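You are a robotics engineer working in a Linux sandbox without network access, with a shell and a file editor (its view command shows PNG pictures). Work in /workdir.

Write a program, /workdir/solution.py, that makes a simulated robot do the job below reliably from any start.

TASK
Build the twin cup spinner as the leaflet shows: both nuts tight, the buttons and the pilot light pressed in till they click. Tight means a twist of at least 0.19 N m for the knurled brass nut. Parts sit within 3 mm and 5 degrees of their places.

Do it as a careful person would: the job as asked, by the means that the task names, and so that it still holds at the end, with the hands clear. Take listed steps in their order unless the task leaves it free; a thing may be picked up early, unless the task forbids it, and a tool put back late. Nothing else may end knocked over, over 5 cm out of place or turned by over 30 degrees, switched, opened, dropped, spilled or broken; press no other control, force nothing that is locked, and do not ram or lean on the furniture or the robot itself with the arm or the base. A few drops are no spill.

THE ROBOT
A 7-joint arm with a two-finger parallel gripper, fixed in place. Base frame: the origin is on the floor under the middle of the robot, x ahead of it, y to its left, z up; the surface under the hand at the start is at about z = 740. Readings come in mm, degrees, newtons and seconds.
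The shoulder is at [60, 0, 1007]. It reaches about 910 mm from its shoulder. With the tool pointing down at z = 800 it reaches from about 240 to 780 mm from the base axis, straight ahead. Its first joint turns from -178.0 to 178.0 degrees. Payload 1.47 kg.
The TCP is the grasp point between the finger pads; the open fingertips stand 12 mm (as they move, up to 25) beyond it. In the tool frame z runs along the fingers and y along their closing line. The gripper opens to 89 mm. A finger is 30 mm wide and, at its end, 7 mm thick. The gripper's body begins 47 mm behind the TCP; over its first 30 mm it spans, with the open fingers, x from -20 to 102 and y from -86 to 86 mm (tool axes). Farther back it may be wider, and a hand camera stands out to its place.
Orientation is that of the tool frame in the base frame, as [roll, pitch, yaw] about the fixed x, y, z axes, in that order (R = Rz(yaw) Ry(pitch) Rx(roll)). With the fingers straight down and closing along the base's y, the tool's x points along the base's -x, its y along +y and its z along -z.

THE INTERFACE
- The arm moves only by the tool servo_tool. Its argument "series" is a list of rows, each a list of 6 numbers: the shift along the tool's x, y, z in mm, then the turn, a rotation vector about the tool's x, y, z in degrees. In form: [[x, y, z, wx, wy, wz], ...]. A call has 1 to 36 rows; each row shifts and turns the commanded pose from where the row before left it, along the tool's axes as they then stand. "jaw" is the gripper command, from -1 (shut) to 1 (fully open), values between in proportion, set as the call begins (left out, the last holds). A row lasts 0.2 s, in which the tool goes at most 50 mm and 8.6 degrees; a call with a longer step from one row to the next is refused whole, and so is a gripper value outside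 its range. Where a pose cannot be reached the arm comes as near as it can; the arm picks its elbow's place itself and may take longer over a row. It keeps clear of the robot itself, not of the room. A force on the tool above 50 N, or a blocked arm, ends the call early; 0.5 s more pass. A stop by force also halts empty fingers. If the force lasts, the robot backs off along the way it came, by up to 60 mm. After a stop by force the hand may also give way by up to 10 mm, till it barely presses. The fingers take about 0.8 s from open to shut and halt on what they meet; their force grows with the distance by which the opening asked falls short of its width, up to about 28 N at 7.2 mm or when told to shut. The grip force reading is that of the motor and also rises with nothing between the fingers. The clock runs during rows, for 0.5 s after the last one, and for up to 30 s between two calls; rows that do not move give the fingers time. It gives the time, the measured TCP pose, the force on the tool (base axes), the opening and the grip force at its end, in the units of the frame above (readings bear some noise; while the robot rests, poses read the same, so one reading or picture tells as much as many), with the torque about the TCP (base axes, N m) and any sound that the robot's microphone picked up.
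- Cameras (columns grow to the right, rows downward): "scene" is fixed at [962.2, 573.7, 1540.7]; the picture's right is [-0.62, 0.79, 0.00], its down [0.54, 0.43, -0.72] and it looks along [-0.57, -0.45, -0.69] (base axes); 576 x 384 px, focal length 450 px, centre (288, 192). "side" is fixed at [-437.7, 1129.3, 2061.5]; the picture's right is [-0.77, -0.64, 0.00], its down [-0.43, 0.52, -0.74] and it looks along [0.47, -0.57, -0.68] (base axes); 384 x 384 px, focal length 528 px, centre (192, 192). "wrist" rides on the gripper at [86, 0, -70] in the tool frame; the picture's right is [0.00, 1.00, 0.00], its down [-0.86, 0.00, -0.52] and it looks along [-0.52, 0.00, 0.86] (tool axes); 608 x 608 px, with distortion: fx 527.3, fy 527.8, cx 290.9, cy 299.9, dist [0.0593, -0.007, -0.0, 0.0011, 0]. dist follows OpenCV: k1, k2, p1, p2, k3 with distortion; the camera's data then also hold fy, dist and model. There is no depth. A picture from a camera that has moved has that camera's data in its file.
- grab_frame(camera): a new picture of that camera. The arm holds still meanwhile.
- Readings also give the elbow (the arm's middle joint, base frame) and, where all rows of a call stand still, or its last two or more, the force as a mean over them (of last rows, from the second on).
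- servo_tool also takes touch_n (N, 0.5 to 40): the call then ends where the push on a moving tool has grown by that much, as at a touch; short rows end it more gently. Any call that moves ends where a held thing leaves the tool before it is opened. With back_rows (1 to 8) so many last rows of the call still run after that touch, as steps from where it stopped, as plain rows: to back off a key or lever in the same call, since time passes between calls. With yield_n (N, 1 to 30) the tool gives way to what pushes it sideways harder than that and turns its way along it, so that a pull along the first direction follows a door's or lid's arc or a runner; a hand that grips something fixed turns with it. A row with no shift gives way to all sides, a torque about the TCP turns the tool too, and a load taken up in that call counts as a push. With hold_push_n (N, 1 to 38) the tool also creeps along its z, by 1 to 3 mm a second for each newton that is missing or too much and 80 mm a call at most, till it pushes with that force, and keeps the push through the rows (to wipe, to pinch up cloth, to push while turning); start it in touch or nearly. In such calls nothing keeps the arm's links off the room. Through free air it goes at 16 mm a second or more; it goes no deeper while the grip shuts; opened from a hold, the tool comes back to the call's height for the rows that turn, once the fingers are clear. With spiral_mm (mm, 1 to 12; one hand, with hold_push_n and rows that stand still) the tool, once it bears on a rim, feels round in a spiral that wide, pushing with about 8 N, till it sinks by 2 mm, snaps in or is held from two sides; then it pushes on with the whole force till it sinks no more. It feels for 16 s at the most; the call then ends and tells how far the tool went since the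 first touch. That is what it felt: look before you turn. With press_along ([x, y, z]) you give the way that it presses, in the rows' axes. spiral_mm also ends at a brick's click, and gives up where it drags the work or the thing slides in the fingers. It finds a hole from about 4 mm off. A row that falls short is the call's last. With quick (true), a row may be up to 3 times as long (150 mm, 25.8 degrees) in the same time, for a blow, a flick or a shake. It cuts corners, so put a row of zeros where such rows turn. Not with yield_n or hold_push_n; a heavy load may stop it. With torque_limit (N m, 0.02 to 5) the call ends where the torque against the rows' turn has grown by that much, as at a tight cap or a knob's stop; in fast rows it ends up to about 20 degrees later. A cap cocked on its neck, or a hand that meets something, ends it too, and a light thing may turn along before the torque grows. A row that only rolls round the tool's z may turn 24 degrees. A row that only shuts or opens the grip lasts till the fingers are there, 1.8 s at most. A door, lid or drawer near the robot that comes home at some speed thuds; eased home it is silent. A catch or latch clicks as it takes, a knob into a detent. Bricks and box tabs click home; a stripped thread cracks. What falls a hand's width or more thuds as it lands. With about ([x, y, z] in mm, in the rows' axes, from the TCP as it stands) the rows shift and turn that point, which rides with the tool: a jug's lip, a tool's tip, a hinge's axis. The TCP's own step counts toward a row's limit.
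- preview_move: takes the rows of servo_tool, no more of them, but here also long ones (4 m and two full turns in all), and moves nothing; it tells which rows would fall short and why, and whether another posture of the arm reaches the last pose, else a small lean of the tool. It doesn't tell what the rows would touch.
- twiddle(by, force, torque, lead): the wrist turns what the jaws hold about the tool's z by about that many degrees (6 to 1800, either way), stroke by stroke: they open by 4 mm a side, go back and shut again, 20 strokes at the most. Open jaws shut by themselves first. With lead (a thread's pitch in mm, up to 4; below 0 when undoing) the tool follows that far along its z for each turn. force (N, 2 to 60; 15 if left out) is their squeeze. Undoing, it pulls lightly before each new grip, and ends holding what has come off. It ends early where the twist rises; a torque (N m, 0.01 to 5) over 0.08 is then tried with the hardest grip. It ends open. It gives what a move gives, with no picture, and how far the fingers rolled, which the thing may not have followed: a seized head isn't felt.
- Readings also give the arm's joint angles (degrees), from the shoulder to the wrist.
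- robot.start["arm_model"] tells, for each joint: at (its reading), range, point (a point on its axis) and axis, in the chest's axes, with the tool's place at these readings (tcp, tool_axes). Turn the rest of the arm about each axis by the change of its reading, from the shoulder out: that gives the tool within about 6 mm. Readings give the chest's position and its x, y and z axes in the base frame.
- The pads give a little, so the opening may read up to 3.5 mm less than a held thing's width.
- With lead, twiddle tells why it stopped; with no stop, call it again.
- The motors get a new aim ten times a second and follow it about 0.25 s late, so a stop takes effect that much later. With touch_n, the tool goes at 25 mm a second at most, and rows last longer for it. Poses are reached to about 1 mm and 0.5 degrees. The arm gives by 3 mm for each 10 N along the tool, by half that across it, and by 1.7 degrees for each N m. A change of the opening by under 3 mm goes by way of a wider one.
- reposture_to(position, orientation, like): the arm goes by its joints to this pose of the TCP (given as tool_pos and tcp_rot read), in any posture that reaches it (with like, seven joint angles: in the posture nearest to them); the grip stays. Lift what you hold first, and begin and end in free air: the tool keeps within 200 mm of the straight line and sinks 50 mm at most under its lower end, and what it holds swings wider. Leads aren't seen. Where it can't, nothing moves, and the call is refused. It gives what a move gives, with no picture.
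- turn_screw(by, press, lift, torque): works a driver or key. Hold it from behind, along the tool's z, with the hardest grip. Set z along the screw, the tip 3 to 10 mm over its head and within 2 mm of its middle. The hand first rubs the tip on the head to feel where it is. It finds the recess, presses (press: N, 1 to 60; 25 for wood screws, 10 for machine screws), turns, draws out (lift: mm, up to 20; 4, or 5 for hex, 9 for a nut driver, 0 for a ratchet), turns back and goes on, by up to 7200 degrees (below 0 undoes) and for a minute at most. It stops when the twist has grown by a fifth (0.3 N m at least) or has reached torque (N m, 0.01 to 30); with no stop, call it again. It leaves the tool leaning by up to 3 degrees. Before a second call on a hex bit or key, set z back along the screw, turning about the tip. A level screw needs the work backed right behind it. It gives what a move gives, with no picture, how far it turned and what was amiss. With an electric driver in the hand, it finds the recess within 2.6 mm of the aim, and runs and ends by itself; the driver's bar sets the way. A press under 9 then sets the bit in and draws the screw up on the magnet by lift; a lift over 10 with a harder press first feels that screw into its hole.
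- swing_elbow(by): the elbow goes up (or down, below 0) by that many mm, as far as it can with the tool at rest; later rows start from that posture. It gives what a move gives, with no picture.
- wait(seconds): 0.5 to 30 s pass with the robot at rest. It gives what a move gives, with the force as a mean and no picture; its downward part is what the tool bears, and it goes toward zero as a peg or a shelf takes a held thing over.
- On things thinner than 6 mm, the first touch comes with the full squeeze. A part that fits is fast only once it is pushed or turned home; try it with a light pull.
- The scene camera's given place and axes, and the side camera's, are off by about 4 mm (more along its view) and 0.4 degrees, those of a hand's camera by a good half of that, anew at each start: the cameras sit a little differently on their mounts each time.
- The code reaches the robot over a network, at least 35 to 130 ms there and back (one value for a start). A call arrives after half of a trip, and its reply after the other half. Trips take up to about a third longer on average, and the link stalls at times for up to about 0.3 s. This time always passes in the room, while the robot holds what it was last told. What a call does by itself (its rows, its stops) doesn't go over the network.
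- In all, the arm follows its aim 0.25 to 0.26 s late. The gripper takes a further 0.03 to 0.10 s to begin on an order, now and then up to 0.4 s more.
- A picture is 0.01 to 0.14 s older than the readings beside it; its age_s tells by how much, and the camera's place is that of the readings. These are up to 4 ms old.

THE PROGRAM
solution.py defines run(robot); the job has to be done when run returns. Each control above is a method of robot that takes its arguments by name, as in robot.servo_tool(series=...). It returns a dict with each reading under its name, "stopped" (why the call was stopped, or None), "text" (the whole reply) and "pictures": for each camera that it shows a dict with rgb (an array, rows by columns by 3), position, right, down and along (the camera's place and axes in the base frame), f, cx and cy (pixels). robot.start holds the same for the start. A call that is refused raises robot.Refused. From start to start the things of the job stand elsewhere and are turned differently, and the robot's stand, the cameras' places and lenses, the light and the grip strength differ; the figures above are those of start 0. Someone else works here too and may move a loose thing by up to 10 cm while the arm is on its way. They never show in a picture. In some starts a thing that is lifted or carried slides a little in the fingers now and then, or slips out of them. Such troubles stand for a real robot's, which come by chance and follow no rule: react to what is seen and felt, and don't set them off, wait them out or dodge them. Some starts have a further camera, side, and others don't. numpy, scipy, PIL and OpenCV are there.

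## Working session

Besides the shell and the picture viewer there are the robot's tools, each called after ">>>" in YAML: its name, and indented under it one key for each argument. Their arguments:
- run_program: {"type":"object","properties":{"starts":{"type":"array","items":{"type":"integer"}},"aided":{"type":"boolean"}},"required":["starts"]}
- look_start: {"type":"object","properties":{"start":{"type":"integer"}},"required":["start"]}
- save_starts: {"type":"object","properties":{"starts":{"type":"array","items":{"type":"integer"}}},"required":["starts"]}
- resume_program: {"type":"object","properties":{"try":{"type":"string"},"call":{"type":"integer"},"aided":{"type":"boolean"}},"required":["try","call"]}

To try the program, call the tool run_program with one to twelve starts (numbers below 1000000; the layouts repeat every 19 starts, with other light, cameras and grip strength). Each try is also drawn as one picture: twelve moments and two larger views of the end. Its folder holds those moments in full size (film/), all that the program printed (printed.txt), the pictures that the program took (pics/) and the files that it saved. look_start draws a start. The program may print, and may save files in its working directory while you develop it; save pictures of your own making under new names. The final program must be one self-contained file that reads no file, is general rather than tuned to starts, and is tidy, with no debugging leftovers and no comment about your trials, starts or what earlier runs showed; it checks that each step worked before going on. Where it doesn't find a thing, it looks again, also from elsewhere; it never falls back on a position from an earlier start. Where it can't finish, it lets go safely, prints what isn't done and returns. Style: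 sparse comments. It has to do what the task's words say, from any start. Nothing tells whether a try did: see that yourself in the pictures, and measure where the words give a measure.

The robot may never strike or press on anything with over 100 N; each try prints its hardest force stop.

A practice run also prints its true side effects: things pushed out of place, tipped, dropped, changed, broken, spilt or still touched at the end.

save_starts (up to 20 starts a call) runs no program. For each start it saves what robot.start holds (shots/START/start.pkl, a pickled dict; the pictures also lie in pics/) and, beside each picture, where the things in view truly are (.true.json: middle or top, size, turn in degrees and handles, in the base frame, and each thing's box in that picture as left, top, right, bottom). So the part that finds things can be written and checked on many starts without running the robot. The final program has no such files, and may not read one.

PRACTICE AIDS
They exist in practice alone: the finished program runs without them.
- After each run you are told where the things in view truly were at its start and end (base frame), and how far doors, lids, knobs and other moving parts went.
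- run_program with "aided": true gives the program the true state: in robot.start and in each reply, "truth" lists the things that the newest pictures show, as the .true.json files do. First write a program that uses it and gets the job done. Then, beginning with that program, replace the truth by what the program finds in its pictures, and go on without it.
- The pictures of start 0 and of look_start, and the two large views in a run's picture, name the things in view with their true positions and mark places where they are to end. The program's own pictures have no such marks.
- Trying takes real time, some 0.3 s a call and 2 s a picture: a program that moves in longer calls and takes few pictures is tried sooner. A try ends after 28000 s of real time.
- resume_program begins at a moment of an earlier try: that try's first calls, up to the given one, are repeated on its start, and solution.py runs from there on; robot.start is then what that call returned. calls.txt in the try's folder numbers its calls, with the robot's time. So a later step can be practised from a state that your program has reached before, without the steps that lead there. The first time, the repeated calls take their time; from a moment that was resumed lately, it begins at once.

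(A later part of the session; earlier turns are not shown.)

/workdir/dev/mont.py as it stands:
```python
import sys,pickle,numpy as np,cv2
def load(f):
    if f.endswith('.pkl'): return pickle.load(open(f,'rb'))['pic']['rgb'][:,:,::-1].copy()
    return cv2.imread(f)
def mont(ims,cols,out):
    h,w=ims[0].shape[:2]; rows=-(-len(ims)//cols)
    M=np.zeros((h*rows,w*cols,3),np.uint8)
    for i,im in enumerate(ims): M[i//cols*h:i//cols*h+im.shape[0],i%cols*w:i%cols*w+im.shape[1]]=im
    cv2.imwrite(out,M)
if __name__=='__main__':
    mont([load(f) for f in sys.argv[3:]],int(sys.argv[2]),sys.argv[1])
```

>>> run_program:
  starts: [113,114,115,116,117,118,119,120,121,122,123,124]
  aided: false

```text
start 113: the program ran to its end; ended at 1846 s after 973 calls; force stops 0; side effects: none; picture: runs/028_start113/film.png
truly, at the start (base frame, mm): motor hood middle [500.0, 168.0, 801.0], turned -90.0 degrees; gear motor middle [399.0, 433.0, 766.0], turned 126.0 degrees; spacer tube middle [410.0, 330.0, 799.0], turned -90.0 degrees; roller post middle [330.0, -30.0, 775.0], turned -90.0 degrees; roller middle [435.0, -245.0, 766.0], turned -167.0 degrees; roller middle [435.0, -305.0, 766.0], turned -167.0 degrees; drip pan middle [303.0, -240.0, 760.0], turned -89.0 degrees; orange foam arm middle [585.0, -335.0, 782.0], turned 90.0 degrees; gear motor middle [574.0, 302.0, 778.0], turned -83.0 degrees; spacer tube middle [410.0, 270.0, 799.0], turned -90.0 degrees; roller post middle [330.0, -100.0, 775.0], turned -90.0 degrees; roller middle [435.0, -365.0, 766.0], turned -167.0 degrees; roller middle [435.0, -425.0, 766.0], turned -167.0 degrees; drip pan middle [308.0, -479.0, 758.0], turned -6.0 degrees; orange foam arm middle [505.0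, -335.0, 782.0], turned 90.0 degrees; knurled brass nut middle [274.0, 105.0, 747.0], turned -144.0 degrees
truly, at the end (base frame, mm): motor hood middle [491.0, 75.0, 807.0], turned -90.0 degrees; gear motor middle [448.0, 56.0, 814.0], turned -90.0 degrees; spacer tube middle [406.0, 75.0, 805.0], turned -133.0 degrees; roller post middle [532.0, -62.0, 781.0], turned -90.0 degrees; roller middle [544.0, -62.0, 799.0], turned 1.0 degrees; roller middle [521.0, -62.0, 799.0], turned 36.0 degrees; drip pan middle [532.0, -136.0, 766.0], turned -90.0 degrees; orange foam arm middle [448.0, -66.0, 815.0], turned 89.0 degrees; gear motor middle [532.0, 56.0, 814.0], turned -90.0 degrees; spacer tube middle [573.0, 74.0, 805.0], turned -109.0 degrees; roller post middle [448.0, -62.0, 781.0], turned -90.0 degrees; roller middle [460.0, -62.0, 799.0], turned 130.0 degrees; roller middle [437.0, -62.0, 799.0], turned 179.0 degrees; drip pan middle [447.0, -135.0, 766.0], turned -90.0 degrees; orange foam arm middle [532.0, -66.0, 815.0], turned 90.0 degrees; knurled brass nut middle [406.0, 74.0, 863.0], turned 45.0 degrees
Trying again: the motor has moved
The spinner is built.

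start 114: the program ran to its end; ended at 2457 s after 1149 calls; force stops 0; side effects: none; picture: runs/028_start114/film.png
truly, at the start (base frame, mm): motor hood middle [547.0, 498.0, 798.0], turned -21.0 degrees; gear motor middle [338.0, 518.0, 766.0], turned -179.0 degrees; spacer tube middle [410.0, 430.0, 799.0], turned -90.0 degrees; roller post middle [330.0, 70.0, 775.0], turned -90.0 degrees; roller middle [435.0, -145.0, 766.0], turned -154.0 degrees; roller middle [435.0, -205.0, 766.0], turned -154.0 degrees; drip pan middle [301.0, -182.0, 760.0], turned -1.0 degrees; orange foam arm middle [585.0, -235.0, 782.0], turned 90.0 degrees; gear motor middle [305.0, 435.0, 778.0], turned -66.0 degrees; spacer tube middle [410.0, 370.0, 799.0], turned -90.0 degrees; roller post middle [330.0, 0.0, 775.0], turned -90.0 degrees; roller middle [435.0, -265.0, 766.0], turned -154.0 degrees; roller middle [435.0, -325.0, 766.0], turned -154.0 degrees; drip pan middle [326.0, -346.0, 760.0], turned -54.0 degrees; orange foam arm middle [505.0, -235.0, 782.0], turned 90.0 degrees; knurled brass nut middle [647.0, 306.0, 747.0], turned 119.0 degrees
truly, at the end (base frame, mm): motor hood middle [491.0, 175.0, 807.0], turned -90.0 degrees; gear motor middle [448.0, 156.0, 814.0], turned -90.0 degrees; spacer tube middle [406.0, 174.0, 805.0], turned -139.0 degrees; roller post middle [532.0, 38.0, 781.0], turned 90.0 degrees; roller middle [544.0, 38.0, 799.0], turned 137.0 degrees; roller middle [521.0, 38.0, 799.0], turned 179.0 degrees; drip pan middle [533.0, -36.0, 766.0], turned -90.0 degrees; orange foam arm middle [448.0, 34.0, 815.0], turned 90.0 degrees; gear motor middle [532.0, 156.0, 814.0], turned -90.0 degrees; spacer tube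 middle [574.0, 174.0, 805.0], turned -129.0 degrees; roller post middle [448.0, 38.0, 781.0], turned -90.0 degrees; roller middle [460.0, 39.0, 799.0], turned 176.0 degrees; roller middle [437.0, 39.0, 799.0], turned 44.0 degrees; drip pan middle [449.0, -36.0, 766.0], turned -90.0 degrees; orange foam arm middle [532.0, 34.0, 815.0], turned 90.0 degrees; knurled brass nut middle [574.0, 174.0, 863.0], turned -67.0 degrees
Trying again: the motor has moved
The spinner is built.

start 115: the program ran to its end; ended at 1878 s after 1024 calls; force stops 0; side effects: none; picture: runs/028_start115/film.png
truly, at the start (base frame, mm): motor hood middle [500.0, 168.0, 801.0], turned -90.0 degrees; gear motor middle [614.0, 311.0, 778.0], turned -70.0 degrees; spacer tube middle [410.0, 330.0, 799.0], turned -90.0 degrees; roller post middle [330.0, -30.0, 775.0], turned -90.0 degrees; roller middle [435.0, -245.0, 766.0], turned -168.0 degrees; roller middle [435.0, -305.0, 766.0], turned -168.0 degrees; drip pan middle [286.0, -227.0, 759.0], turned -89.0 degrees; orange foam arm middle [585.0, -335.0, 782.0], turned 90.0 degrees; gear motor middle [337.0, 421.0, 766.0], turned 162.0 degrees; spacer tube middle [410.0, 270.0, 799.0], turned -90.0 degrees; roller post middle [330.0, -100.0, 775.0], turned -90.0 degrees; roller middle [435.0, -365.0, 766.0], turned -168.0 degrees; roller middle [435.0, -425.0, 766.0], turned -168.0 degrees; drip pan middle [376.0, -502.0, 755.0], turned -19.0 degrees; orange foam arm middle [505.0, -335.0, 782.0], turned 90.0 degrees; knurled brass nut middle [276.0, 281.0, 753.0], turned 86.0 degrees
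truly, at the end (base frame, mm): motor hood middle [491.0, 74.0, 807.0], turned -90.0 degrees; gear motor middle [532.0, 57.0, 814.0], turned -90.0 degrees; spacer tube middle [405.0, 75.0, 805.0], turned -134.0 degrees; roller post middle [532.0, -62.0, 781.0], turned -90.0 degrees; roller middle [544.0, -62.0, 799.0], turned 0.0 degrees; roller middle [521.0, -61.0, 799.0], turned 5.0 degrees; drip pan middle [533.0, -136.0, 766.0], turned -90.0 degrees; orange foam arm middle [448.0, -66.0, 815.0], turned 90.0 degrees; gear motor middle [448.0, 56.0, 814.0], turned -90.0 degrees; spacer tube middle [574.0, 75.0, 805.0], turned -120.0 degrees; roller post middle [448.0, -62.0, 781.0], turned -90.0 degrees; roller middle [460.0, -62.0, 799.0], turned 144.0 degrees; roller middle [437.0, -62.0, 799.0], turned 29.0 degrees; drip pan middle [449.0, -136.0, 766.0], turned -90.0 degrees; orange foam arm middle [532.0, -68.0, 815.0], turned 90.0 degrees; knurled brass nut middle [406.0, 74.0, 863.0], turned -161.0 degrees
Trying again: the motor has moved
The spinner is built.

start 116: the program ran to its end; ended at 1864 s after 1011 calls; force stops 0; side effects: none; picture: runs/028_start116/film.png
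truly, at the start (base frame, mm): motor hood middle [305.0, 472.0, 801.0], turned -45.0 degrees; gear motor middle [298.0, 629.0, 778.0], turned -45.0 degrees; spacer tube middle [127.0, 523.0, 799.0], turned -45.0 degrees; roller post middle [325.0, 212.0, 775.0], turned -45.0 degrees; roller middle [552.0, 134.0, 766.0], turned -122.0 degrees; roller middle [594.0, 92.0, 766.0], turned -122.0 degrees; drip pan middle [565.0, -67.0, 760.0], turned -60.0 degrees; orange foam arm middle [721.0, 177.0, 782.0], turned 135.0 degrees; gear motor middle [154.0, 665.0, 771.0], turned -142.0 degrees; spacer tube middle [170.0, 481.0, 799.0], turned -45.0 degrees; roller post middle [375.0, 163.0, 775.0], turned -45.0 degrees; roller middle [636.0, 49.0, 766.0], turned -122.0 degrees; roller middle [679.0, 7.0, 766.0], turned -122.0 degrees; drip pan middle [672.0, -101.0, 754.0], turned -134.0 degrees; orange foam arm middle [665.0, 120.0, 782.0], turned 135.0 degrees; push button middle [254.0, 552.0, 763.0], turned 4.0 degrees
truly, at the end (base frame, mm): motor hood middle [365.0, 400.0, 807.0], turned -45.0 degrees; gear motor middle [408.0, 416.0, 814.0], turned -45.0 degrees; spacer tube middle [305.0, 339.0, 805.0], turned -75.0 degrees; roller post middle [491.0, 333.0, 781.0], turned -45.0 degrees; roller middle [499.0, 341.0, 799.0], turned 55.0 degrees; roller middle [483.0, 325.0, 799.0], turned 61.0 degrees; drip pan middle [543.0, 281.0, 766.0], turned -45.0 degrees; orange foam arm middle [434.0, 271.0, 815.0], turned 135.0 degrees; gear motor middle [348.0, 357.0, 814.0], turned -45.0 degrees; spacer tube middle [424.0, 458.0, 805.0], turned -76.0 degrees; roller post middle [432.0, 273.0, 781.0], turned -45.0 degrees; roller middle [440.0, 281.0, 799.0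], turned 45.0 degrees; roller middle [424.0, 265.0, 799.0], turned 61.0 degrees; drip pan middle [484.0, 221.0, 766.0], turned 135.0 degrees; orange foam arm middle [494.0, 330.0, 815.0], turned 134.0 degrees; knurled brass nut middle [306.0, 340.0, 863.0], turned 63.0 degrees
Trying again: the fingers missed the nut
The spinner is built.

start 117: the program ran to its end; ended at 1893 s after 998 calls; force stops 0; side effects: none; picture: runs/028_start117/film.png
truly, at the start (base frame, mm): motor hood middle [235.0, 543.0, 801.0], turned -45.0 degrees; gear motor middle [-33.0, 599.0, 766.0], turned 130.0 degrees; spacer tube middle [57.0, 594.0, 799.0], turned -45.0 degrees; roller post middle [255.0, 283.0, 775.0], turned -45.0 degrees; roller middle [481.0, 205.0, 766.0], turned -120.0 degrees; roller middle [523.0, 163.0, 766.0], turned -120.0 degrees; drip pan middle [390.0, 129.0, 760.0], turned -45.0 degrees; orange foam arm middle [651.0, 247.0, 782.0], turned 135.0 degrees; gear motor middle [103.0, 634.0, 778.0], turned 47.0 degrees; spacer tube middle [99.0, 552.0, 799.0], turned -45.0 degrees; roller post middle [304.0, 233.0, 775.0], turned -45.0 degrees; roller middle [566.0, 120.0, 766.0], turned -120.0 degrees; roller middle [608.0, 78.0, 766.0], turned -120.0 degrees; drip pan middle [684.0, 25.0, 754.0], turned 96.0 degrees; orange foam arm middle [594.0, 191.0, 782.0], turned 135.0 degrees; knurled brass nut middle [170.0, 778.0, 750.0], turned 25.0 degrees
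truly, at the end (base frame, mm): motor hood middle [294.0, 471.0, 807.0], turned -45.0 degrees; gear motor middle [277.0, 428.0, 814.0], turned -45.0 degrees; spacer tube middle [235.0, 410.0, 805.0], turned -92.0 degrees; roller post middle [420.0, 403.0, 781.0], turned 135.0 degrees; roller middle [429.0, 411.0, 799.0], turned 69.0 degrees; roller middle [412.0, 396.0, 799.0], turned -138.0 degrees; drip pan middle [472.0, 352.0, 766.0], turned -45.0 degrees; orange foam arm middle [364.0, 341.0, 815.0], turned 134.0 degrees; gear motor middle [337.0, 487.0, 814.0], turned -45.0 degrees; spacer tube middle [353.0, 529.0, 805.0], turned -66.0 degrees; roller post middle [361.0, 344.0, 781.0], turned -45.0 degrees; roller middle [370.0, 351.0, 799.0], turned 46.0 degrees; roller middle [353.0, 335.0, 799.0], turned 59.0 degrees; drip pan middle [413.0, 292.0, 766.0], turned 135.0 degrees; orange foam arm middle [423.0, 401.0, 815.0], turned 135.0 degrees; knurled brass nut middle [235.0, 410.0, 863.0], turned -104.0 degrees
The spinner is built.

start 118: the program ran to its end; ended at 1816 s after 928 calls; force stops 0; side effects: none; picture: runs/028_start118/film.png
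truly, at the start (base frame, mm): motor hood middle [199.0, 578.0, 801.0], turned -45.0 degrees; gear motor middle [65.0, 794.0, 763.0], turned -129.0 degrees; spacer tube middle [21.0, 629.0, 799.0], turned -45.0 degrees; roller post middle [219.0, 318.0, 775.0], turned -45.0 degrees; roller middle [445.0, 240.0, 766.0], turned -121.0 degrees; roller middle [488.0, 198.0, 766.0], turned -121.0 degrees; drip pan middle [361.0, 151.0, 760.0], turned 92.0 degrees; orange foam arm middle [615.0, 283.0, 782.0], turned 135.0 degrees; gear motor middle [16.0, 713.0, 772.0], turned -129.0 degrees; spacer tube middle [64.0, 587.0, 799.0], turned -45.0 degrees; roller post middle [269.0, 269.0, 775.0], turned -45.0 degrees; roller middle [530.0, 156.0, 766.0], turned -121.0 degrees; roller middle [573.0, 113.0, 766.0], turned -122.0 degrees; drip pan middle [526.0, -10.0, 758.0], turned -84.0 degrees; orange foam arm middle [559.0, 226.0, 782.0], turned 135.0 degrees; knurled brass nut middle [-110.0, 612.0, 747.0], turned -58.0 degrees
truly, at the end (base frame, mm): motor hood middle [259.0, 506.0, 807.0], turned -45.0 degrees; gear motor middle [242.0, 463.0, 814.0], turned -45.0 degrees; spacer tube middle [199.0, 446.0, 805.0], turned -92.0 degrees; roller post middle [385.0, 438.0, 781.0], turned 135.0 degrees; roller middle [393.0, 446.0, 799.0], turned -145.0 degrees; roller middle [377.0, 429.0, 799.0], turned -136.0 degrees; drip pan middle [437.0, 387.0, 766.0], turned 135.0 degrees; orange foam arm middle [329.0, 376.0, 815.0], turned 135.0 degrees; gear motor middle [301.0, 522.0, 814.0], turned -45.0 degrees; spacer tube middle [318.0, 564.0, 805.0], turned -81.0 degrees; roller post middle [325.0, 379.0, 781.0], turned -45.0 degrees; roller middle [333.0, 388.0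, 799.0], turned 177.0 degrees; roller middle [317.0, 372.0, 799.0], turned -137.0 degrees; drip pan middle [378.0, 326.0, 766.0], turned 135.0 degrees; orange foam arm middle [387.0, 435.0, 815.0], turned 135.0 degrees; knurled brass nut middle [199.0, 446.0, 863.0], turned -100.0 degrees
The spinner is built.

start 119: the program ran to its end; ended at 1678 s after 898 calls; force stops 0; side effects: none; picture: runs/028_start119/film.png
truly, at the start (base frame, mm): motor hood middle [524.0, 218.0, 801.0], turned -94.0 degrees; gear motor middle [604.0, 354.0, 778.0], turned -176.0 degrees; spacer tube middle [410.0, 380.0, 799.0], turned -90.0 degrees; roller post middle [330.0, 20.0, 775.0], turned -90.0 degrees; roller middle [435.0, -195.0, 766.0], turned -168.0 degrees; roller middle [435.0, -255.0, 766.0], turned -168.0 degrees; drip pan middle [318.0, -189.0, 760.0], turned 6.0 degrees; orange foam arm middle [585.0, -285.0, 782.0], turned 90.0 degrees; gear motor middle [339.0, 450.0, 766.0], turned 21.0 degrees; spacer tube middle [410.0, 320.0, 799.0], turned -90.0 degrees; roller post middle [330.0, -50.0, 775.0], turned -90.0 degrees; roller middle [435.0, -315.0, 766.0], turned -168.0 degrees; roller middle [435.0, -375.0, 766.0], turned -168.0 degrees; drip pan middle [363.0, -369.0, 760.0], turned 141.0 degrees; orange foam arm middle [505.0, -285.0, 782.0], turned 90.0 degrees; knurled brass nut middle [531.0, 460.0, 747.0], turned 140.0 degrees
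truly, at the end (base frame, mm): motor hood middle [491.0, 125.0, 807.0], turned -90.0 degrees; gear motor middle [532.0, 107.0, 814.0], turned -90.0 degrees; spacer tube middle [406.0, 124.0, 805.0], turned -137.0 degrees; roller post middle [533.0, -12.0, 781.0], turned -90.0 degrees; roller middle [544.0, -12.0, 799.0], turned 1.0 degrees; roller middle [521.0, -12.0, 799.0], turned 17.0 degrees; drip pan middle [532.0, -86.0, 766.0], turned -90.0 degrees; orange foam arm middle [448.0, -16.0, 815.0], turned 91.0 degrees; gear motor middle [448.0, 107.0, 814.0], turned -90.0 degrees; spacer tube middle [574.0, 124.0, 805.0], turned -117.0 degrees; roller post middle [448.0, -12.0, 781.0], turned -90.0 degrees; roller middle [460.0, -12.0, 799.0], turned 164.0 degrees; roller middle [437.0, -12.0, 799.0], turned 179.0 degrees; drip pan middle [448.0, -86.0, 766.0], turned 90.0 degrees; orange foam arm middle [533.0, -17.0, 815.0], turned 90.0 degrees; knurled brass nut middle [406.0, 124.0, 863.0], turned 97.0 degrees
The spinner is built.

start 120: the program ran to its end; ended at 2199 s after 1120 calls; force stops 0; side effects: none; picture: runs/028_start120/film.png
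truly, at the start (base frame, mm): motor hood middle [270.0, 578.0, 801.0], turned -45.0 degrees; gear motor middle [349.0, 747.0, 766.0], turned 28.0 degrees; spacer tube middle [92.0, 629.0, 799.0], turned -45.0 degrees; roller post middle [290.0, 318.0, 775.0], turned -45.0 degrees; roller middle [516.0, 240.0, 766.0], turned -126.0 degrees; roller middle [559.0, 198.0, 766.0], turned -126.0 degrees; drip pan middle [375.0, 197.0, 760.0], turned -11.0 degrees; orange foam arm middle [686.0, 283.0, 782.0], turned 135.0 degrees; gear motor middle [-10.0, 639.0, 763.0], turned -136.0 degrees; spacer tube middle [134.0, 587.0, 799.0], turned -45.0 degrees; roller post middle [339.0, 269.0, 775.0], turned -45.0 degrees; roller middle [601.0, 156.0, 766.0], turned -126.0 degrees; roller middle [643.0, 113.0, 766.0], turned -126.0 degrees; drip pan middle [588.0, -18.0, 758.0], turned -17.0 degrees; orange foam arm middle [629.0, 226.0, 782.0], turned 135.0 degrees; knurled brass nut middle [167.0, 371.0, 750.0], turned 116.0 degrees
truly, at the end (base frame, mm): motor hood middle [330.0, 506.0, 807.0], turned -45.0 degrees; gear motor middle [372.0, 522.0, 814.0], turned -45.0 degrees; spacer tube middle [269.0, 445.0, 805.0], turned -96.0 degrees; roller post middle [456.0, 439.0, 781.0], turned -45.0 degrees; roller middle [464.0, 447.0, 799.0], turned -157.0 degrees; roller middle [448.0, 430.0, 799.0], turned -136.0 degrees; drip pan middle [508.0, 385.0, 766.0], turned -45.0 degrees; orange foam arm middle [399.0, 376.0, 815.0], turned 135.0 degrees; gear motor middle [313.0, 463.0, 814.0], turned -45.0 degrees; spacer tube middle [389.0, 564.0, 805.0], turned -60.0 degrees; roller post middle [396.0, 379.0, 781.0], turned -45.0 degrees; roller middle [404.0,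 387.0, 799.0], turned -161.0 degrees; roller middle [388.0, 371.0, 799.0], turned 60.0 degrees; drip pan middle [449.0, 327.0, 766.0], turned -45.0 degrees; orange foam arm middle [458.0, 436.0, 815.0], turned 135.0 degrees; knurled brass nut middle [270.0, 446.0, 863.0], turned 62.0 degrees
Trying again: stopped in row 2: the held thing left the tool; the commanded pose is now the measured one
The spinner is built.

start 121: the program ran to its end; ended at 1874 s after 1003 calls; force stops 0; side effects: none; picture: runs/028_start121/film.png
truly, at the start (base frame, mm): motor hood middle [270.0, 508.0, 801.0], turned -45.0 degrees; gear motor middle [57.0, 657.0, 766.0], turned -167.0 degrees; spacer tube middle [92.0, 559.0, 799.0], turned -45.0 degrees; roller post middle [290.0, 247.0, 775.0], turned -45.0 degrees; roller middle [516.0, 170.0, 766.0], turned -125.0 degrees; roller middle [559.0, 127.0, 766.0], turned -125.0 degrees; drip pan middle [396.0, 134.0, 760.0], turned -41.0 degrees; orange foam arm middle [686.0, 212.0, 782.0], turned 135.0 degrees; gear motor middle [343.0, 679.0, 766.0], turned -120.0 degrees; spacer tube middle [134.0, 516.0, 799.0], turned -45.0 degrees; roller post middle [339.0, 198.0, 775.0], turned -45.0 degrees; roller middle [601.0, 85.0, 766.0], turned -125.0 degrees; roller middle [643.0, 42.0, 766.0], turned -125.0 degrees; drip pan middle [580.0, -17.0, 760.0], turned -66.0 degrees; orange foam arm middle [629.0, 156.0, 782.0], turned 135.0 degrees; knurled brass nut middle [246.0, 607.0, 759.0], turned -163.0 degrees
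truly, at the end (base frame, mm): motor hood middle [330.0, 435.0, 807.0], turned -45.0 degrees; gear motor middle [313.0, 392.0, 814.0], turned -45.0 degrees; spacer tube middle [270.0, 375.0, 805.0], turned -91.0 degrees; roller post middle [456.0, 368.0, 781.0], turned -45.0 degrees; roller middle [464.0, 376.0, 799.0], turned -160.0 degrees; roller middle [448.0, 360.0, 799.0], turned -136.0 degrees; drip pan middle [508.0, 316.0, 766.0], turned -45.0 degrees; orange foam arm middle [399.0, 306.0, 815.0], turned 134.0 degrees; gear motor middle [372.0, 452.0, 814.0], turned -45.0 degrees; spacer tube middle [389.0, 493.0, 805.0], turned -62.0 degrees; roller post middle [396.0, 309.0, 781.0], turned -45.0 degrees; roller middle [405.0, 316.0, 799.0], turned 97.0 degrees; roller middle [388.0, 300.0, 799.0], turned -137.0 degrees; drip pan middle [448.0, 256.0, 766.0], turned -45.0 degrees; orange foam arm middle [459.0, 365.0, 815.0], turned 135.0 degrees; knurled brass nut middle [389.0, 494.0, 863.0], turned 164.0 degrees
Trying again: stopped in row 7: the held thing left the tool; the commanded pose is now the measured one
Trying again: stopped in row 6: the held thing left the tool; the commanded pose is now the measured one
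The spinner is built.

start 122: the program ran to its end; ended at 1919 s after 1022 calls; force stops 0; side effects: none; picture: runs/028_start122/film.png
truly, at the start (base frame, mm): motor hood middle [463.0, 331.0, 801.0], turned 83.0 degrees; gear motor middle [533.0, 452.0, 778.0], turned 23.0 degrees; spacer tube middle [410.0, 480.0, 799.0], turned -90.0 degrees; roller post middle [330.0, 120.0, 775.0], turned -90.0 degrees; roller middle [435.0, -95.0, 766.0], turned -162.0 degrees; roller middle [435.0, -155.0, 766.0], turned -162.0 degrees; drip pan middle [372.0, -345.0, 755.0], turned 156.0 degrees; orange foam arm middle [585.0, -185.0, 782.0], turned 90.0 degrees; gear motor middle [408.0, 560.0, 766.0], turned -141.0 degrees; spacer tube middle [410.0, 420.0, 799.0], turned -90.0 degrees; roller post middle [330.0, 50.0, 775.0], turned -90.0 degrees; roller middle [435.0, -215.0, 766.0], turned -162.0 degrees; roller middle [435.0, -275.0, 766.0], turned -162.0 degrees; drip pan middle [487.0, -350.0, 754.0], turned -168.0 degrees; orange foam arm middle [505.0, -185.0, 782.0], turned 90.0 degrees; knurled brass nut middle [450.0, 480.0, 759.0], turned 79.0 degrees
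truly, at the end (base frame, mm): motor hood middle [491.0, 225.0, 807.0], turned -90.0 degrees; gear motor middle [532.0, 206.0, 814.0], turned -90.0 degrees; spacer tube middle [406.0, 225.0, 805.0], turned -141.0 degrees; roller post middle [532.0, 88.0, 781.0], turned 90.0 degrees; roller middle [544.0, 88.0, 799.0], turned 177.0 degrees; roller middle [521.0, 89.0, 799.0], turned 179.0 degrees; drip pan middle [449.0, 14.0, 766.0], turned -90.0 degrees; orange foam arm middle [448.0, 85.0, 815.0], turned 90.0 degrees; gear motor middle [448.0, 206.0, 814.0], turned -90.0 degrees; spacer tube middle [575.0, 224.0, 805.0], turned -121.0 degrees; roller post middle [448.0, 88.0, 781.0], turned -90.0 degrees; roller middle [460.0, 88.0, 799.0], turned 64.0 degrees; roller middle [437.0, 89.0, 799.0], turned 179.0 degrees; drip pan middle [532.0, 14.0, 766.0], turned -90.0 degrees; orange foam arm middle [533.0, 84.0, 815.0], turned 91.0 degrees; knurled brass nut middle [574.0, 224.0, 863.0], turned 31.0 degrees
Trying again: the fingers missed the motor
The spinner is built.

start 123: the program ran to its end; ended at 1758 s after 910 calls; force stops 0; side effects: none; picture: runs/028_start123/film.png
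truly, at the start (base frame, mm): motor hood middle [235.0, 614.0, 801.0], turned -45.0 degrees; gear motor middle [-54.0, 692.0, 766.0], turned 172.0 degrees; spacer tube middle [57.0, 665.0, 799.0], turned -45.0 degrees; roller post middle [255.0, 354.0, 775.0], turned -45.0 degrees; roller middle [481.0, 276.0, 766.0], turned -120.0 degrees; roller middle [523.0, 233.0, 766.0], turned -120.0 degrees; drip pan middle [411.0, 176.0, 760.0], turned -126.0 degrees; orange foam arm middle [651.0, 318.0, 782.0], turned 135.0 degrees; gear motor middle [250.0, 749.0, 778.0], turned -19.0 degrees; spacer tube middle [99.0, 622.0, 799.0], turned -45.0 degrees; roller post middle [304.0, 304.0, 775.0], turned -45.0 degrees; roller middle [566.0, 191.0, 766.0], turned -120.0 degrees; roller middle [608.0, 148.0, 766.0], turned -120.0 degrees; drip pan middle [523.0, 113.0, 760.0], turned -45.0 degrees; orange foam arm middle [594.0, 262.0, 782.0], turned 135.0 degrees; knurled brass nut middle [-3.0, 560.0, 759.0], turned 6.0 degrees
truly, at the end (base frame, mm): motor hood middle [295.0, 541.0, 807.0], turned -45.0 degrees; gear motor middle [277.0, 498.0, 814.0], turned -45.0 degrees; spacer tube middle [236.0, 481.0, 805.0], turned -91.0 degrees; roller post middle [420.0, 474.0, 781.0], turned 135.0 degrees; roller middle [428.0, 482.0, 799.0], turned -138.0 degrees; roller middle [412.0, 465.0, 799.0], turned -135.0 degrees; drip pan middle [473.0, 421.0, 766.0], turned -45.0 degrees; orange foam arm middle [364.0, 412.0, 816.0], turned 136.0 degrees; gear motor middle [336.0, 557.0, 814.0], turned -45.0 degrees; spacer tube middle [353.0, 599.0, 805.0], turned -76.0 degrees; roller post middle [361.0, 415.0, 781.0], turned -45.0 degrees; roller middle [369.0, 423.0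, 799.0], turned 54.0 degrees; roller middle [353.0, 407.0, 799.0], turned -139.0 degrees; drip pan middle [414.0, 362.0, 766.0], turned 135.0 degrees; orange foam arm middle [423.0, 470.0, 815.0], turned 135.0 degrees; knurled brass nut middle [235.0, 481.0, 863.0], turned -33.0 degrees
The spinner is built.

start 124: the program ran to its end; ended at 3593 s after 2424 calls; force stops 0; side effects: none; picture: runs/028_start124/film.png
truly, at the start (base frame, mm): motor hood middle [341.0, 578.0, 801.0], turned -45.0 degrees; gear motor middle [410.0, 762.0, 766.0], turned 15.0 degrees; spacer tube middle [163.0, 629.0, 799.0], turned -45.0 degrees; roller post middle [361.0, 318.0, 775.0], turned -45.0 degrees; roller middle [587.0, 240.0, 766.0], turned -121.0 degrees; roller middle [629.0, 198.0, 766.0], turned -121.0 degrees; drip pan middle [528.0, 132.0, 760.0], turned 152.0 degrees; orange foam arm middle [757.0, 283.0, 782.0], turned 135.0 degrees; gear motor middle [196.0, 722.0, 778.0], turned 136.0 degrees; spacer tube middle [205.0, 587.0, 799.0], turned -45.0 degrees; roller post middle [410.0, 269.0, 775.0], turned -45.0 degrees; roller middle [672.0, 156.0, 766.0], turned -121.0 degrees; roller middle [714.0, 113.0, 766.0], turned -121.0 degrees; drip pan middle [669.0, 81.0, 760.0], turned 131.0 degrees; orange foam arm middle [700.0, 226.0, 782.0], turned 135.0 degrees; knurled brass nut middle [130.0, 703.0, 747.0], turned -29.0 degrees
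truly, at the end (base frame, mm): motor hood middle [401.0, 505.0, 807.0], turned -45.0 degrees; gear motor middle [443.0, 522.0, 814.0], turned -45.0 degrees; spacer tube middle [341.0, 446.0, 805.0], turned -64.0 degrees; roller post middle [526.0, 439.0, 781.0], turned -45.0 degrees; roller middle [534.0, 447.0, 799.0], turned 122.0 degrees; roller middle [518.0, 431.0, 799.0], turned -136.0 degrees; drip pan middle [579.0, 386.0, 766.0], turned 135.0 degrees; orange foam arm middle [687.0, 353.0, 792.0], turned -36.0 degrees; gear motor middle [384.0, 463.0, 814.0], turned -45.0 degrees; spacer tube middle [459.0, 564.0, 805.0], turned -56.0 degrees; roller post middle [467.0, 379.0, 781.0], turned -45.0 degrees; roller middle [475.0, 387.0, 799.0], turned -54.0 degrees; roller middle [460.0, 371.0, 799.0], turned 143.0 degrees; drip pan middle [520.0, 327.0, 766.0], turned 135.0 degrees; orange foam arm middle [529.0, 436.0, 815.0], turned 135.0 degrees; knurled brass nut middle [341.0, 446.0, 863.0], turned -88.0 degrees
Trying again: stopped in row 3: the held thing left the tool; the commanded pose is now the measured one
Trying again: the held thing left the tool; the commanded pose is now the measured one
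Trying again: a foam arm was not found
Trying again: a foam arm was not found
Trying again: a foam arm was not found
Trying again: a foam arm was not found
Trying again: a foam arm was not found
Trying again: a foam arm was not found
Trying again: a foam arm was not found
Trying again: a foam arm was not found
Trying again: a foam arm was not found
Trying again: a foam arm was not found
Trying again: a foam arm was not found
Trying again: a foam arm was not found
Trying again: a foam arm was not found
Trying again: a foam arm was not found
Trying again: a foam arm was not found
Giving up: the foam arm could not be built in
Not done: foam arm
```

View /workdir/runs/028_start124/film.png

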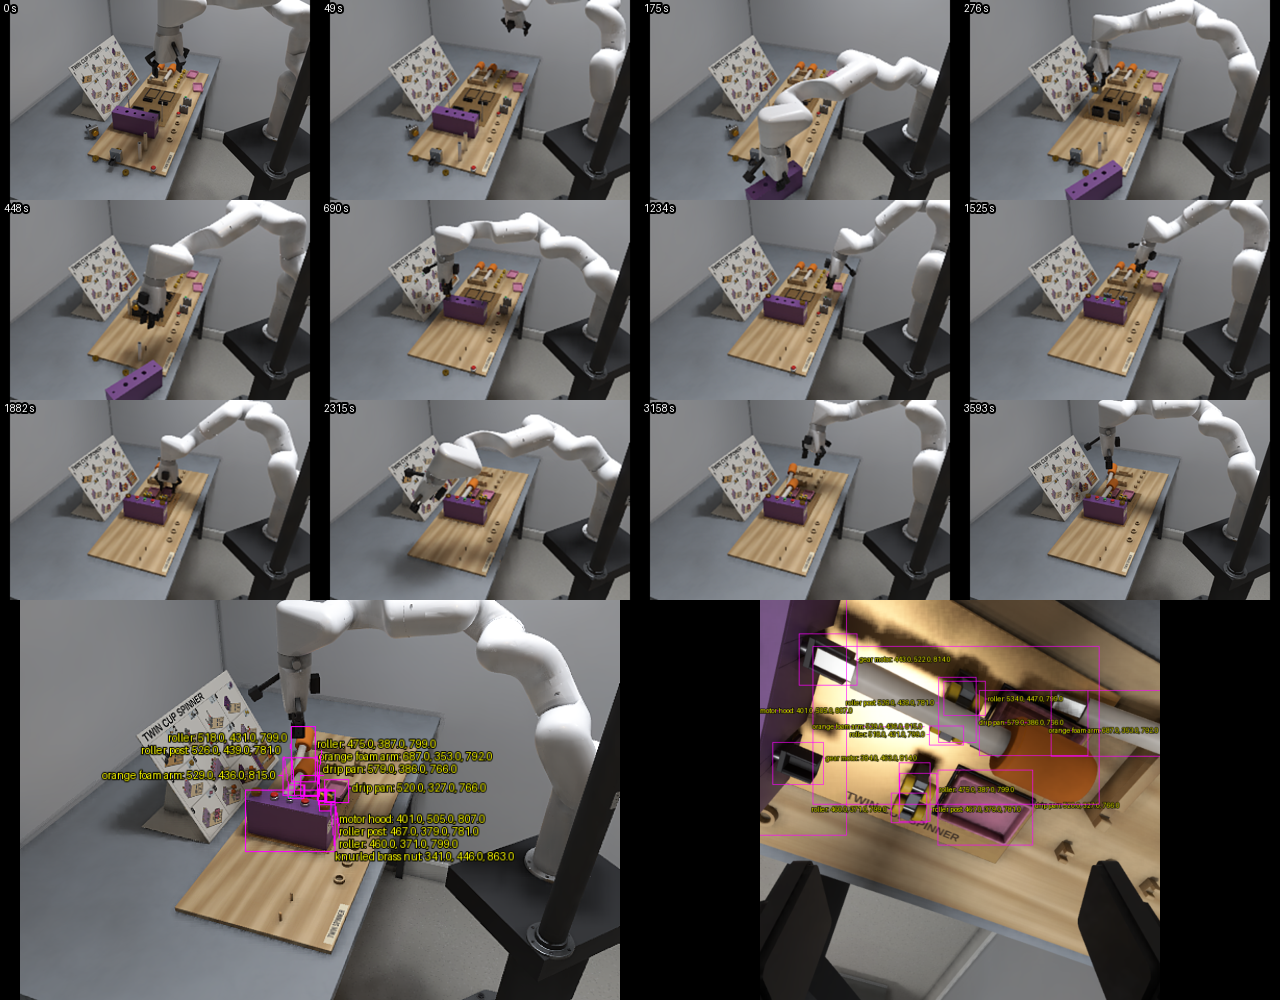

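```bash
cd /workdir; ls runs/028_start124 runs/028_start124/film; ls runs/028_start124/pics | wc -l; grep -n "left the tool" runs/028_start124/calls.txt | cut -c1-200; cat dev/rp.py; cat dev/pm.py
```

```text
runs/028_start124:
calls.txt
film
film.png
pics
printed.txt
solution.py

runs/028_start124/film:
00_0s.png
01_49s.png
02_175s.png
03_276s.png
04_448s.png
05_690s.png
06_1234s.png
07_1525s.png
08_1882s.png
09_2315s.png
10_3158s.png
11_3593s.png
1274
# rebuild views from the pics of a run with no log
exec(open('/workdir/dev/h.py').read())
import json
def LOG(*a,**k): pass
class Replay:
    def __init__(s,run,hoodxy,yaw):
        s.d=d=f'/workdir/runs/{run}/pics/'; s.ids=sorted(int(os.path.basename(f).split('_')[0]) for f in glob.glob(d+'*_wrist.png'))[1:]
        st=start(0); s.cam=cam=Camera(st['pictures']['wrist'],toolpose(st)); s.m0=cam.mount.copy(); s._v={}
        f=f'/tmp/cam_{run}.pkl'
        if os.path.exists(f): cam.__dict__.update(pickle.load(open(f,'rb'))); return
        cam.work=pose((*hoodxy,752),turn(Z,yaw))@pose((0,-124,0)); views=[s.v(i) for i in s.ids[:8]]
        for _ in range(2): cam.work=cam.work@fit(PLATE,np.eye(4),views,(8,8,8,.01,.01,2),(16,10,5,3),mount_slack=(4,.6))
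        board = np.array([(x, y, 0.0) for x in range(-190, -115, 5) for y in range(-400, 400, 5)])
        logs = np.log(4 + np.vstack([view.colours(view.project(board))[view.shows(board)] for view in views]))
        wood = np.exp(np.median(logs - logs[:, 1:2], 0) + np.median(logs[:, 1])) - 4
        cam.gain = (WOOD / wood).astype(np.float32); pickle.dump(cam.__dict__,open(f,'wb'))
    def v(s,i,w=88):
        if i not in s._v:
            p=json.load(open(s.d+f'{i:03d}_wrist.json')); p['rgb']=cv2.imread(s.d+f'{i:03d}_wrist.png')[:,:,::-1].copy()
            s._v[i]=View(p,s.cam,pose(p['position'],frame_yz(np.array(p['down']),p['along']))@inv(s.m0),w)
        return s._v[i]
"""pm.py RUNDIR t0 t1 [size] [cols]: montage of the wrist pictures between two times"""
import sys,glob,cv2,re
sys.path.insert(0,'/workdir/dev')
from mont import mont
d='/workdir/runs/'+sys.argv[1]; t0,t1=map(float,sys.argv[2:4]); size=int(sys.argv[4]) if len(sys.argv)>4 else 304; cols=int(sys.argv[5]) if len(sys.argv)>5 else 5
pics=sorted(glob.glob(d+'/pics/*_wrist.png'),key=lambda f:int(f.split('/')[-1].split('_')[0]))[1:]
calls=[l.split() for l in open(d+'/calls.txt') if 'grab_frame' in l]
ims=[]
for f,c in zip(pics,calls):
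    if t0<=float(c[1])<=t1:
        im=cv2.resize(cv2.imread(f),(size,size),interpolation=cv2.INTER_AREA)
        s=f"{f.split('/')[-1].split('_')[0]} c{c[0]} {float(c[1]):.0f}s"
        cv2.putText(im,s,(3,14),0,0.5,(0,0,0),3); cv2.putText(im,s,(3,14),0,0.5,(0,255,255),1); ims.append(im)
print(len(ims)); mont(ims,cols,'/tmp/pm.png')
```

```bash
cd /workdir && cat src/g_bench.py
```

```text
# ---------------------------------------------------------------- the bench

class Relief:
    """Heights over the work frame, one for each square millimetre."""
    CORNER = np.array([-450, -750])

    def __init__(self, z=None):
        self.z = np.full((950, 1600), TABLE, np.float32) if z is None else z

    def plus(self, things):
        z = self.z.copy()
        for shape, T in things:
            cloud = apply(T, shape.cloud)[:, :2] - self.CORNER
            (i, j), (k, l) = np.clip([cloud.min(0) - 4, cloud.max(0) + 5], 0, z.shape).astype(int)
            if k > i and l > j:
                z[i:k, j:l] = np.maximum(z[i:k, j:l], self.top(shape, T.tobytes(), i, j, k, l))
        return Relief(z)

    @staticmethod
    @functools.lru_cache(80)
    def top(shape, T, i, j, k, l):
        back, far = inv(np.frombuffer(T).reshape(4, 4)), 1e5
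        cells = np.mgrid[i:k, j:l, 0:1].reshape(3, -1).T + np.r_[Relief.CORNER, 0.0]
        eye = cells.mean(0) + far * Z
        rays = unit(cells - eye)
        depth = [shape.cast(apply(back, eye), some @ back[:3, :3].T)[0] for some in np.array_split(rays, len(rays) // 20000 + 1)]
        return (far + np.concatenate(depth) * rays[:, 2]).reshape(k - i, l - j).astype(np.float32)

    def grown(self, margin):
        size = 2 * margin + 1
        kernel = cv2.getStructuringElement(cv2.MORPH_ELLIPSE if margin < 7 else cv2.MORPH_RECT, (size, size))
        return Relief(cv2.dilate(self.z, kernel))

    def under(self, points):
        cell = np.clip(np.rint(points[..., :2]).astype(int) - self.CORNER, 0, np.array(self.z.shape) - 1)
        return self.z[cell[..., 0], cell[..., 1]]

    def room(self, points):
        """How far the points could sink before they touch."""
        return (points[..., 2] - self.under(points)).min(-1)


def on_table(p, margin=-12):
    return (np.abs(p[..., 0] - 84) < 316 - margin) & (np.abs(p[..., 1]) < 685 - margin)


def to_middle(p):
    """The shortest step to the middle of the bench, from where a fallen part will hardly roll off or out of reach."""
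    return np.clip(p, (-90, -320, -np.inf), (-20, 360, np.inf)) - p


def stain(view, stuff, speck):
    """Where the picture, at half its size, has a colour."""
    mask = likeness(stuff, view.smooth[::2, ::2] * view.camera.gain) > 0.5
    return cv2.morphologyEx(mask.astype(np.uint8), cv2.MORPH_OPEN, np.ones((speck, speck)))


def blobs(view, stuff):
    """Middles and areas, in pixels, of the patches of a colour."""
    mask, found = stain(view, stuff, 2), {}
    for gap in (3, 13) if stuff == "yellow" else (3,):
        _, _, stats, middles = cv2.connectedComponentsWithStats(cv2.morphologyEx(mask, cv2.MORPH_CLOSE, np.ones((gap, gap))))
        found.update({tuple(np.round(2 * m - 1)): 4 * row[4] for m, row in zip(middles[1:], stats[1:]) if row[4] > 8})
    return [(np.array(middle), area) for middle, area in found.items()]


class Search:
    """Looks for parts of one kind in some pictures, among things whose places are known."""

    def __init__(self, kind, views, others):
        self.kind, self.shape, self.views, self.others = kind, kind.shape, views, others
        self.ground = Relief().plus(others)
        self.support = self.ground.plus([(RACKS, np.eye(4))])
        self.found = []

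    def landed(self, T, ray, floor=0):
        """The pose slid along a line of sight till it rests on something near the floor's height."""
        cloud = apply(T, self.shape.cloud[::3])
        shift = ray * (floor + TABLE - cloud[:, 2].min()) / ray[2]
        for _ in range(2):
            ground = self.ground.under(cloud + shift)
            shift += ray * np.max((ground - cloud[:, 2] - shift[2])[ground < floor + 60], initial=0) / ray[2]
        return shifted(T, shift)

    def floor(self, view, middle):
        """The height of the hood's top where a pixel shows something on it, and that of the board elsewhere."""
        top = self.ground.under(view.at_height(middle, 108))[0]
        return top if top > 90 else 0

    def by_colour(self, view, stuff, middle, pixels):
        shape, ray, floor = self.shape, view.rays(middle)[0], self.floor(view, middle)
        spot = view.at_height(middle, floor + 6)[0]
        size = pixels * (norm(spot - view.eye) / view.focal[0]) ** 2 * (ray @ view.T[:3, 2]) ** 3
        whole = (shape.stuff[shape.skin_of] == stuff).sum() * (1.6 * shape.pitch) ** 2
        taken = self.others + [(shape, T) for score, T in self.found if score > 0.45]
        if not (on_table(spot) and 0.03 < size / whole < 1.1 and view.shows(spot[None], taken)[0]):
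            return []
        guesses = []
        for R in self.kind.attitudes:
            points, stuffs, area = facing(shape, pose(spot, R), view)
            mark = stuffs == stuff
            if 0.4 < area[mark].sum() / size < 4:
                T = self.landed(pose(2 * spot - np.average(points[mark], 0, area[mark]), R), ray, floor)
                colours = view.colours(view.project(points + T[:3, 3] - spot))
                cover = min(1, area[mark].sum() / size * (norm(spot - view.eye) / norm(T[:3, 3] - view.eye)) ** 2)
                guesses.append((cover * blend([colouring(shape, colours, stuffs, area)]), T))
        return best(guesses, 30)

    def by_top(self, view, up):
        """Slides the outline of the part's top over the picture, rectified at that height."""
        shape, R = self.shape, swing(up, Z)
        points, tangents = (a @ R.T for a in shape.outline(400 * up, 1 / view.focal[0])[:2])
        level = np.median(points[:, 2])
        points, tangents = (a[np.abs(points[:, 2] - level) < 12] for a in (points, tangents))
        height = level - (shape.cloud @ up).min() - 3
        n = 400 if shape.radius < 45 else 256 if shape.radius < 60 else 200
        step = 1.3 * (view.eye[2] - height) / n
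        cells = np.mgrid[0:n, 0:n, 0:1][..., 0].transpose(1, 2, 0) - np.array([n / 2, n / 2, 0])
        plane = view.at_height(view.size / 2, height)[0] + step * cells
        uv = view.project(plane)
        image = cv2.GaussianBlur(view.colours(uv), (0, 0), 0.6)
        slope = cv2.Sobel(image, -1, 0, 1) + 1j * cv2.Sobel(image, -1, 1, 0)
        field = (slope ** 2).sum(2) * ((uv > 2) & (uv < view.size - 3)).all(2)
        spectrum = fft2(field / (np.abs(field) + (0.25 * (image[..., 1] + 40)) ** 2))
        spectrum *= np.exp(-14 * np.add.outer(fftfreq(n) ** 2, fftfreq(n) ** 2)).astype(np.float32)
        same = sum(angle(S @ up, up) < 1 for S in self.kind.turns)
        count = 1 if same > 4 else int(2.2 * norm(points[:, :2], axis=1).max() / step / same)
        top, yaws = np.zeros((n, n), np.float32), np.zeros((n, n))
        for yaw in np.arange(count) * 360 / same / count:
            template = np.zeros((n, n), np.complex64)
            i, j = np.rint((points @ turn(Z, yaw).T)[:, :2] / step).astype(int).T % n
            template[i, j] = -(tangents @ turn(Z, yaw).T @ (1, 1j, 0)) ** 2
            score = ifft2(spectrum * fft2(template).conj()).real
            yaws[score > top], top = yaw, np.maximum(top, score)
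        peaks = np.argwhere((top == cv2.dilate(top, np.ones((15, 15)))) & (top > 0))
        return [pose(plane[i, j] - level * Z, turn(Z, yaws[i, j]) @ R)
                for i, j in best([(top[i, j], (i, j)) for i, j in peaks], 5)]

    def by_hull(self, stuff):
        """Fits the part's box, however it leans, to how far its colour reaches toward each side of the pictures."""
        ways, cloud, extents = np.array(SPIN)[:, :2, 0], self.shape.cloud, []
        corners = list(itertools.product(*zip(cloud.min(0), cloud.max(0))))
        for view in self.views:
            _, labels, stats, middles = cv2.connectedComponentsWithStats(stain(view, stuff, 3))
            for k in np.flatnonzero(stats[1:, 4] > 5000) + 1:
                uv = 2 * np.argwhere(labels == k)[:, ::-1]
                rim = uv[(uv @ ways.T).argmax(0)]
                free = view.shows(view.at_height(rim + 10 * ways, 50))
                extents.append((view, rim[free], ways[free], 2 * middles[k]))

        def miss(d):
            return np.concatenate([(view.project(apply(small_pose(d), corners)) @ ways.T).max(0) - (rim * ways).sum(1)
                                   for view, rim, ways, _ in extents])
        for view, _, _, middle in extents[:1]:
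            fits = [least_squares(miss, np.r_[view.at_height(middle, 60)[0], spin], x_scale=np.repeat([50, 1], 3),
                                  loss="soft_l1", max_nfev=40) for spin in Rotation.random(40, 0).as_rotvec()]
            self.try_out(view, [small_pose(d) @ pose(R=R) for d in best([(-found.cost, found.x) for found in fits], 8)
                                for R in SAME + self.kind.lookalikes], 8)

    def clashes(self, T):
        """Whether a part at T would reach into a known thing, or be the same as one."""
        cloud = apply(T, self.shape.cloud[::4])
        return any(np.mean(shape.distance(apply(inv(at), cloud)) < (1 if shape is self.shape else -1.5)) > 0.12
                   for shape, at in self.others if norm(T[:3, 3] - at[:3, 3]) < shape.radius + self.shape.radius)

    def rating(self, T):
        if not on_table(T[:3, 3]) or self.clashes(T):
            return 0.0
        floating, views = max(0, self.support.room(apply(T, self.shape.cloud)) - 2), self.facing(T)
        return agreement(self.shape, T, views, self.others) / (1 + (floating / 12) ** 2) * (1 if views[1:] else 0.75)

    def facing(self, T):
        return [view for view in self.views if view.shows(apply(T, self.shape.edge[::5])).mean() > 0.3]

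    def exposed(self, T):
        """Whether a part at T would show well in two of the pictures."""
        return sum(view.shows(apply(T, self.shape.edge[::5]), self.others).mean() > 0.4 for view in self.views) > 1

    def try_out(self, view, guesses, count):
        rough = [(agreement(self.shape, T, [view], self.others, 5), T) for T in guesses if on_table(T[:3, 3])]
        for T in best([guess for guess in rough if guess[0] > 0.15], count):
            T = fit(self.shape, T, [view], (6, 6, 2, 6, 6, 15), (8, 4), self.others)
            T = fit(self.shape, T, self.facing(T) or [view], (4, 4, 5, 10, 10, 10), (9, 5, 3, 2), self.others)
            self.found.append((self.rating(T), T))

    def refined(self, T):
        return fit(self.shape, T, self.views, (6, 6, 6, 15, 15, 15), (14, 8, 4, 2), self.others)

    def settle(self, guess):
        """The best pose near a guess, its rating, and by how much it beats its lookalikes."""
        kind, shape = self.kind, self.shape
        T = self.refined(guess)
        self.found.append((self.rating(T), T))
        self.run(1)
        T = best([row for row in self.found if gap(row[1], guess)[0] < 20 + shape.radius / 2] or self.found, 1)[0]
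        for _ in range(2):
            rivals = [self.refined(T @ pose(R=R)) for R in [np.eye(3), *kind.lookalikes]]
            ratings = [self.rating(T) for T in rivals]
            if ratings[0] == max(ratings):
                break
            T = rivals[np.argmax(ratings)]
        rivals = [(rating, T) for rating, T in zip(ratings, rivals) if rating >= 0.6 * max(ratings)]
        leads = [(min([duel(shape, (T, other), self.views, self.others) for _, other in rivals
                       if kind.apart(other, T)[1] > 12], default=99) + 20 * (rating - max(ratings)), T) for rating, T in rivals]
        lead, T = max(leads, key=lambda row: row[0])
        level = fit(shape, kind.levelled(T), self.views, (2, 2, 2, 0.01, 0.01, 3), (3, 2), self.others)
        lift = np.radians(gap(kind.levelled(T), T)[1] - 1) * shape.radius
        if lift < 1.4 or lift < 4 and self.rating(level) > 0.88 * self.rating(T):
            T = level
        return T, self.rating(T), lead

    def distinct(self, least):
        kept = []
        for score, T in sorted(self.found, key=lambda row: -row[0]):
            cloud = apply(T, self.shape.cloud[::3])
            if score > least and all(np.mean(self.shape.distance(apply(inv(at), cloud)) < 1) < 0.08 for _, at in kept):
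                kept.append((score, T))
        return kept

    def run(self, count):
        for stuff in self.kind.marks:
            patches = [(-norm(middle - view.size * (0.5, 0.42)), (view, stuff, middle, pixels))
                       for view in self.views for middle, pixels in blobs(view, stuff)]
            for patch in best(patches, 150):
                if len(self.distinct(0.45)) < count:
                    self.try_out(patch[0], self.by_colour(*patch), 6)
        for up in self.kind.rests if self.kind.flat_top else ():
            if len(self.distinct(0.45)) < count:
                for view in (view for view in self.views if angle(view.T[:3, 2], -Z) < 28):
                    guesses = [self.landed(T, unit(T[:3, 3] - view.eye)) for T in self.by_top(view, up)]
                    self.try_out(view, guesses, 3)
        if self.kind is hood and not self.distinct(0.45):
            self.by_hull("purple")
        return self.distinct(0.05)[:count + 1]


def in_fingers(kind, grasp, view):
    """How a part sits in the fingers, where it may have slid or be askew, and how well the picture bears that out."""
    def fitted(guesses, slack, reaches):
        fits = [fit(shape, T, [view], slack, reaches, axes=tool[:3, :3]) for T in guesses]
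        return max(((agreement(shape, T, [view], reach=3), T) for T in fits), key=lambda row: row[0])

    shape, tool = kind.close_up, view.tool
    score, T = fitted([tool @ grasp], (1, 0.3, 1, 0.5, 2, 0.5), (12, 6, 3))
    slides = [tool @ pose((x, 0, z + 15), turn(Y, pitch)) @ pose(-15 * Z) @ grasp
              for x in range(-12, 13, 4) for z in range(-8, 13, 4) for pitch in (-20, -8, 0, 8, 20)]
    slides = best([(agreement(shape, slid, [view], reach=10), slid) for slid in slides], 6)
    rating, slid = fitted([T] + slides, (4, 0.3, 4, 0.5, 8, 0.5), (18, 10, 5, 3))
    if rating > (0.95 if gap(T, tool @ grasp)[0] > 1.3 else 1.25) * score:
        score, T = rating, kind.nearest(slid, T)
    if shape.radius < 20:
        skews = [pose(T[:3, 3], turn(tool[:3, 0], roll) @ T[:3, :3]) for roll in (-7, 7)]
        rating, askew = fitted(skews, (1, 0.3, 1, 4, 2, 0.5), (8, 5, 3))
        if rating > 1.15 * score:
            score, T = rating, askew
    return inv(tool) @ T, score
```

```bash
cd /workdir && export OMP_NUM_THREADS=1 OPENBLAS_NUM_THREADS=1; head -5 runs/028_start124/calls.txt | cut -c1-200; python3 dev/pm.py 028_start124 2000 2330 200 8
```

```text
1 3.7 s servo_tool
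2 6.8 s reposture_to
3 7.9 s wait
4 8.0 s grab_frame
5 11.1 s reposture_to
101
```

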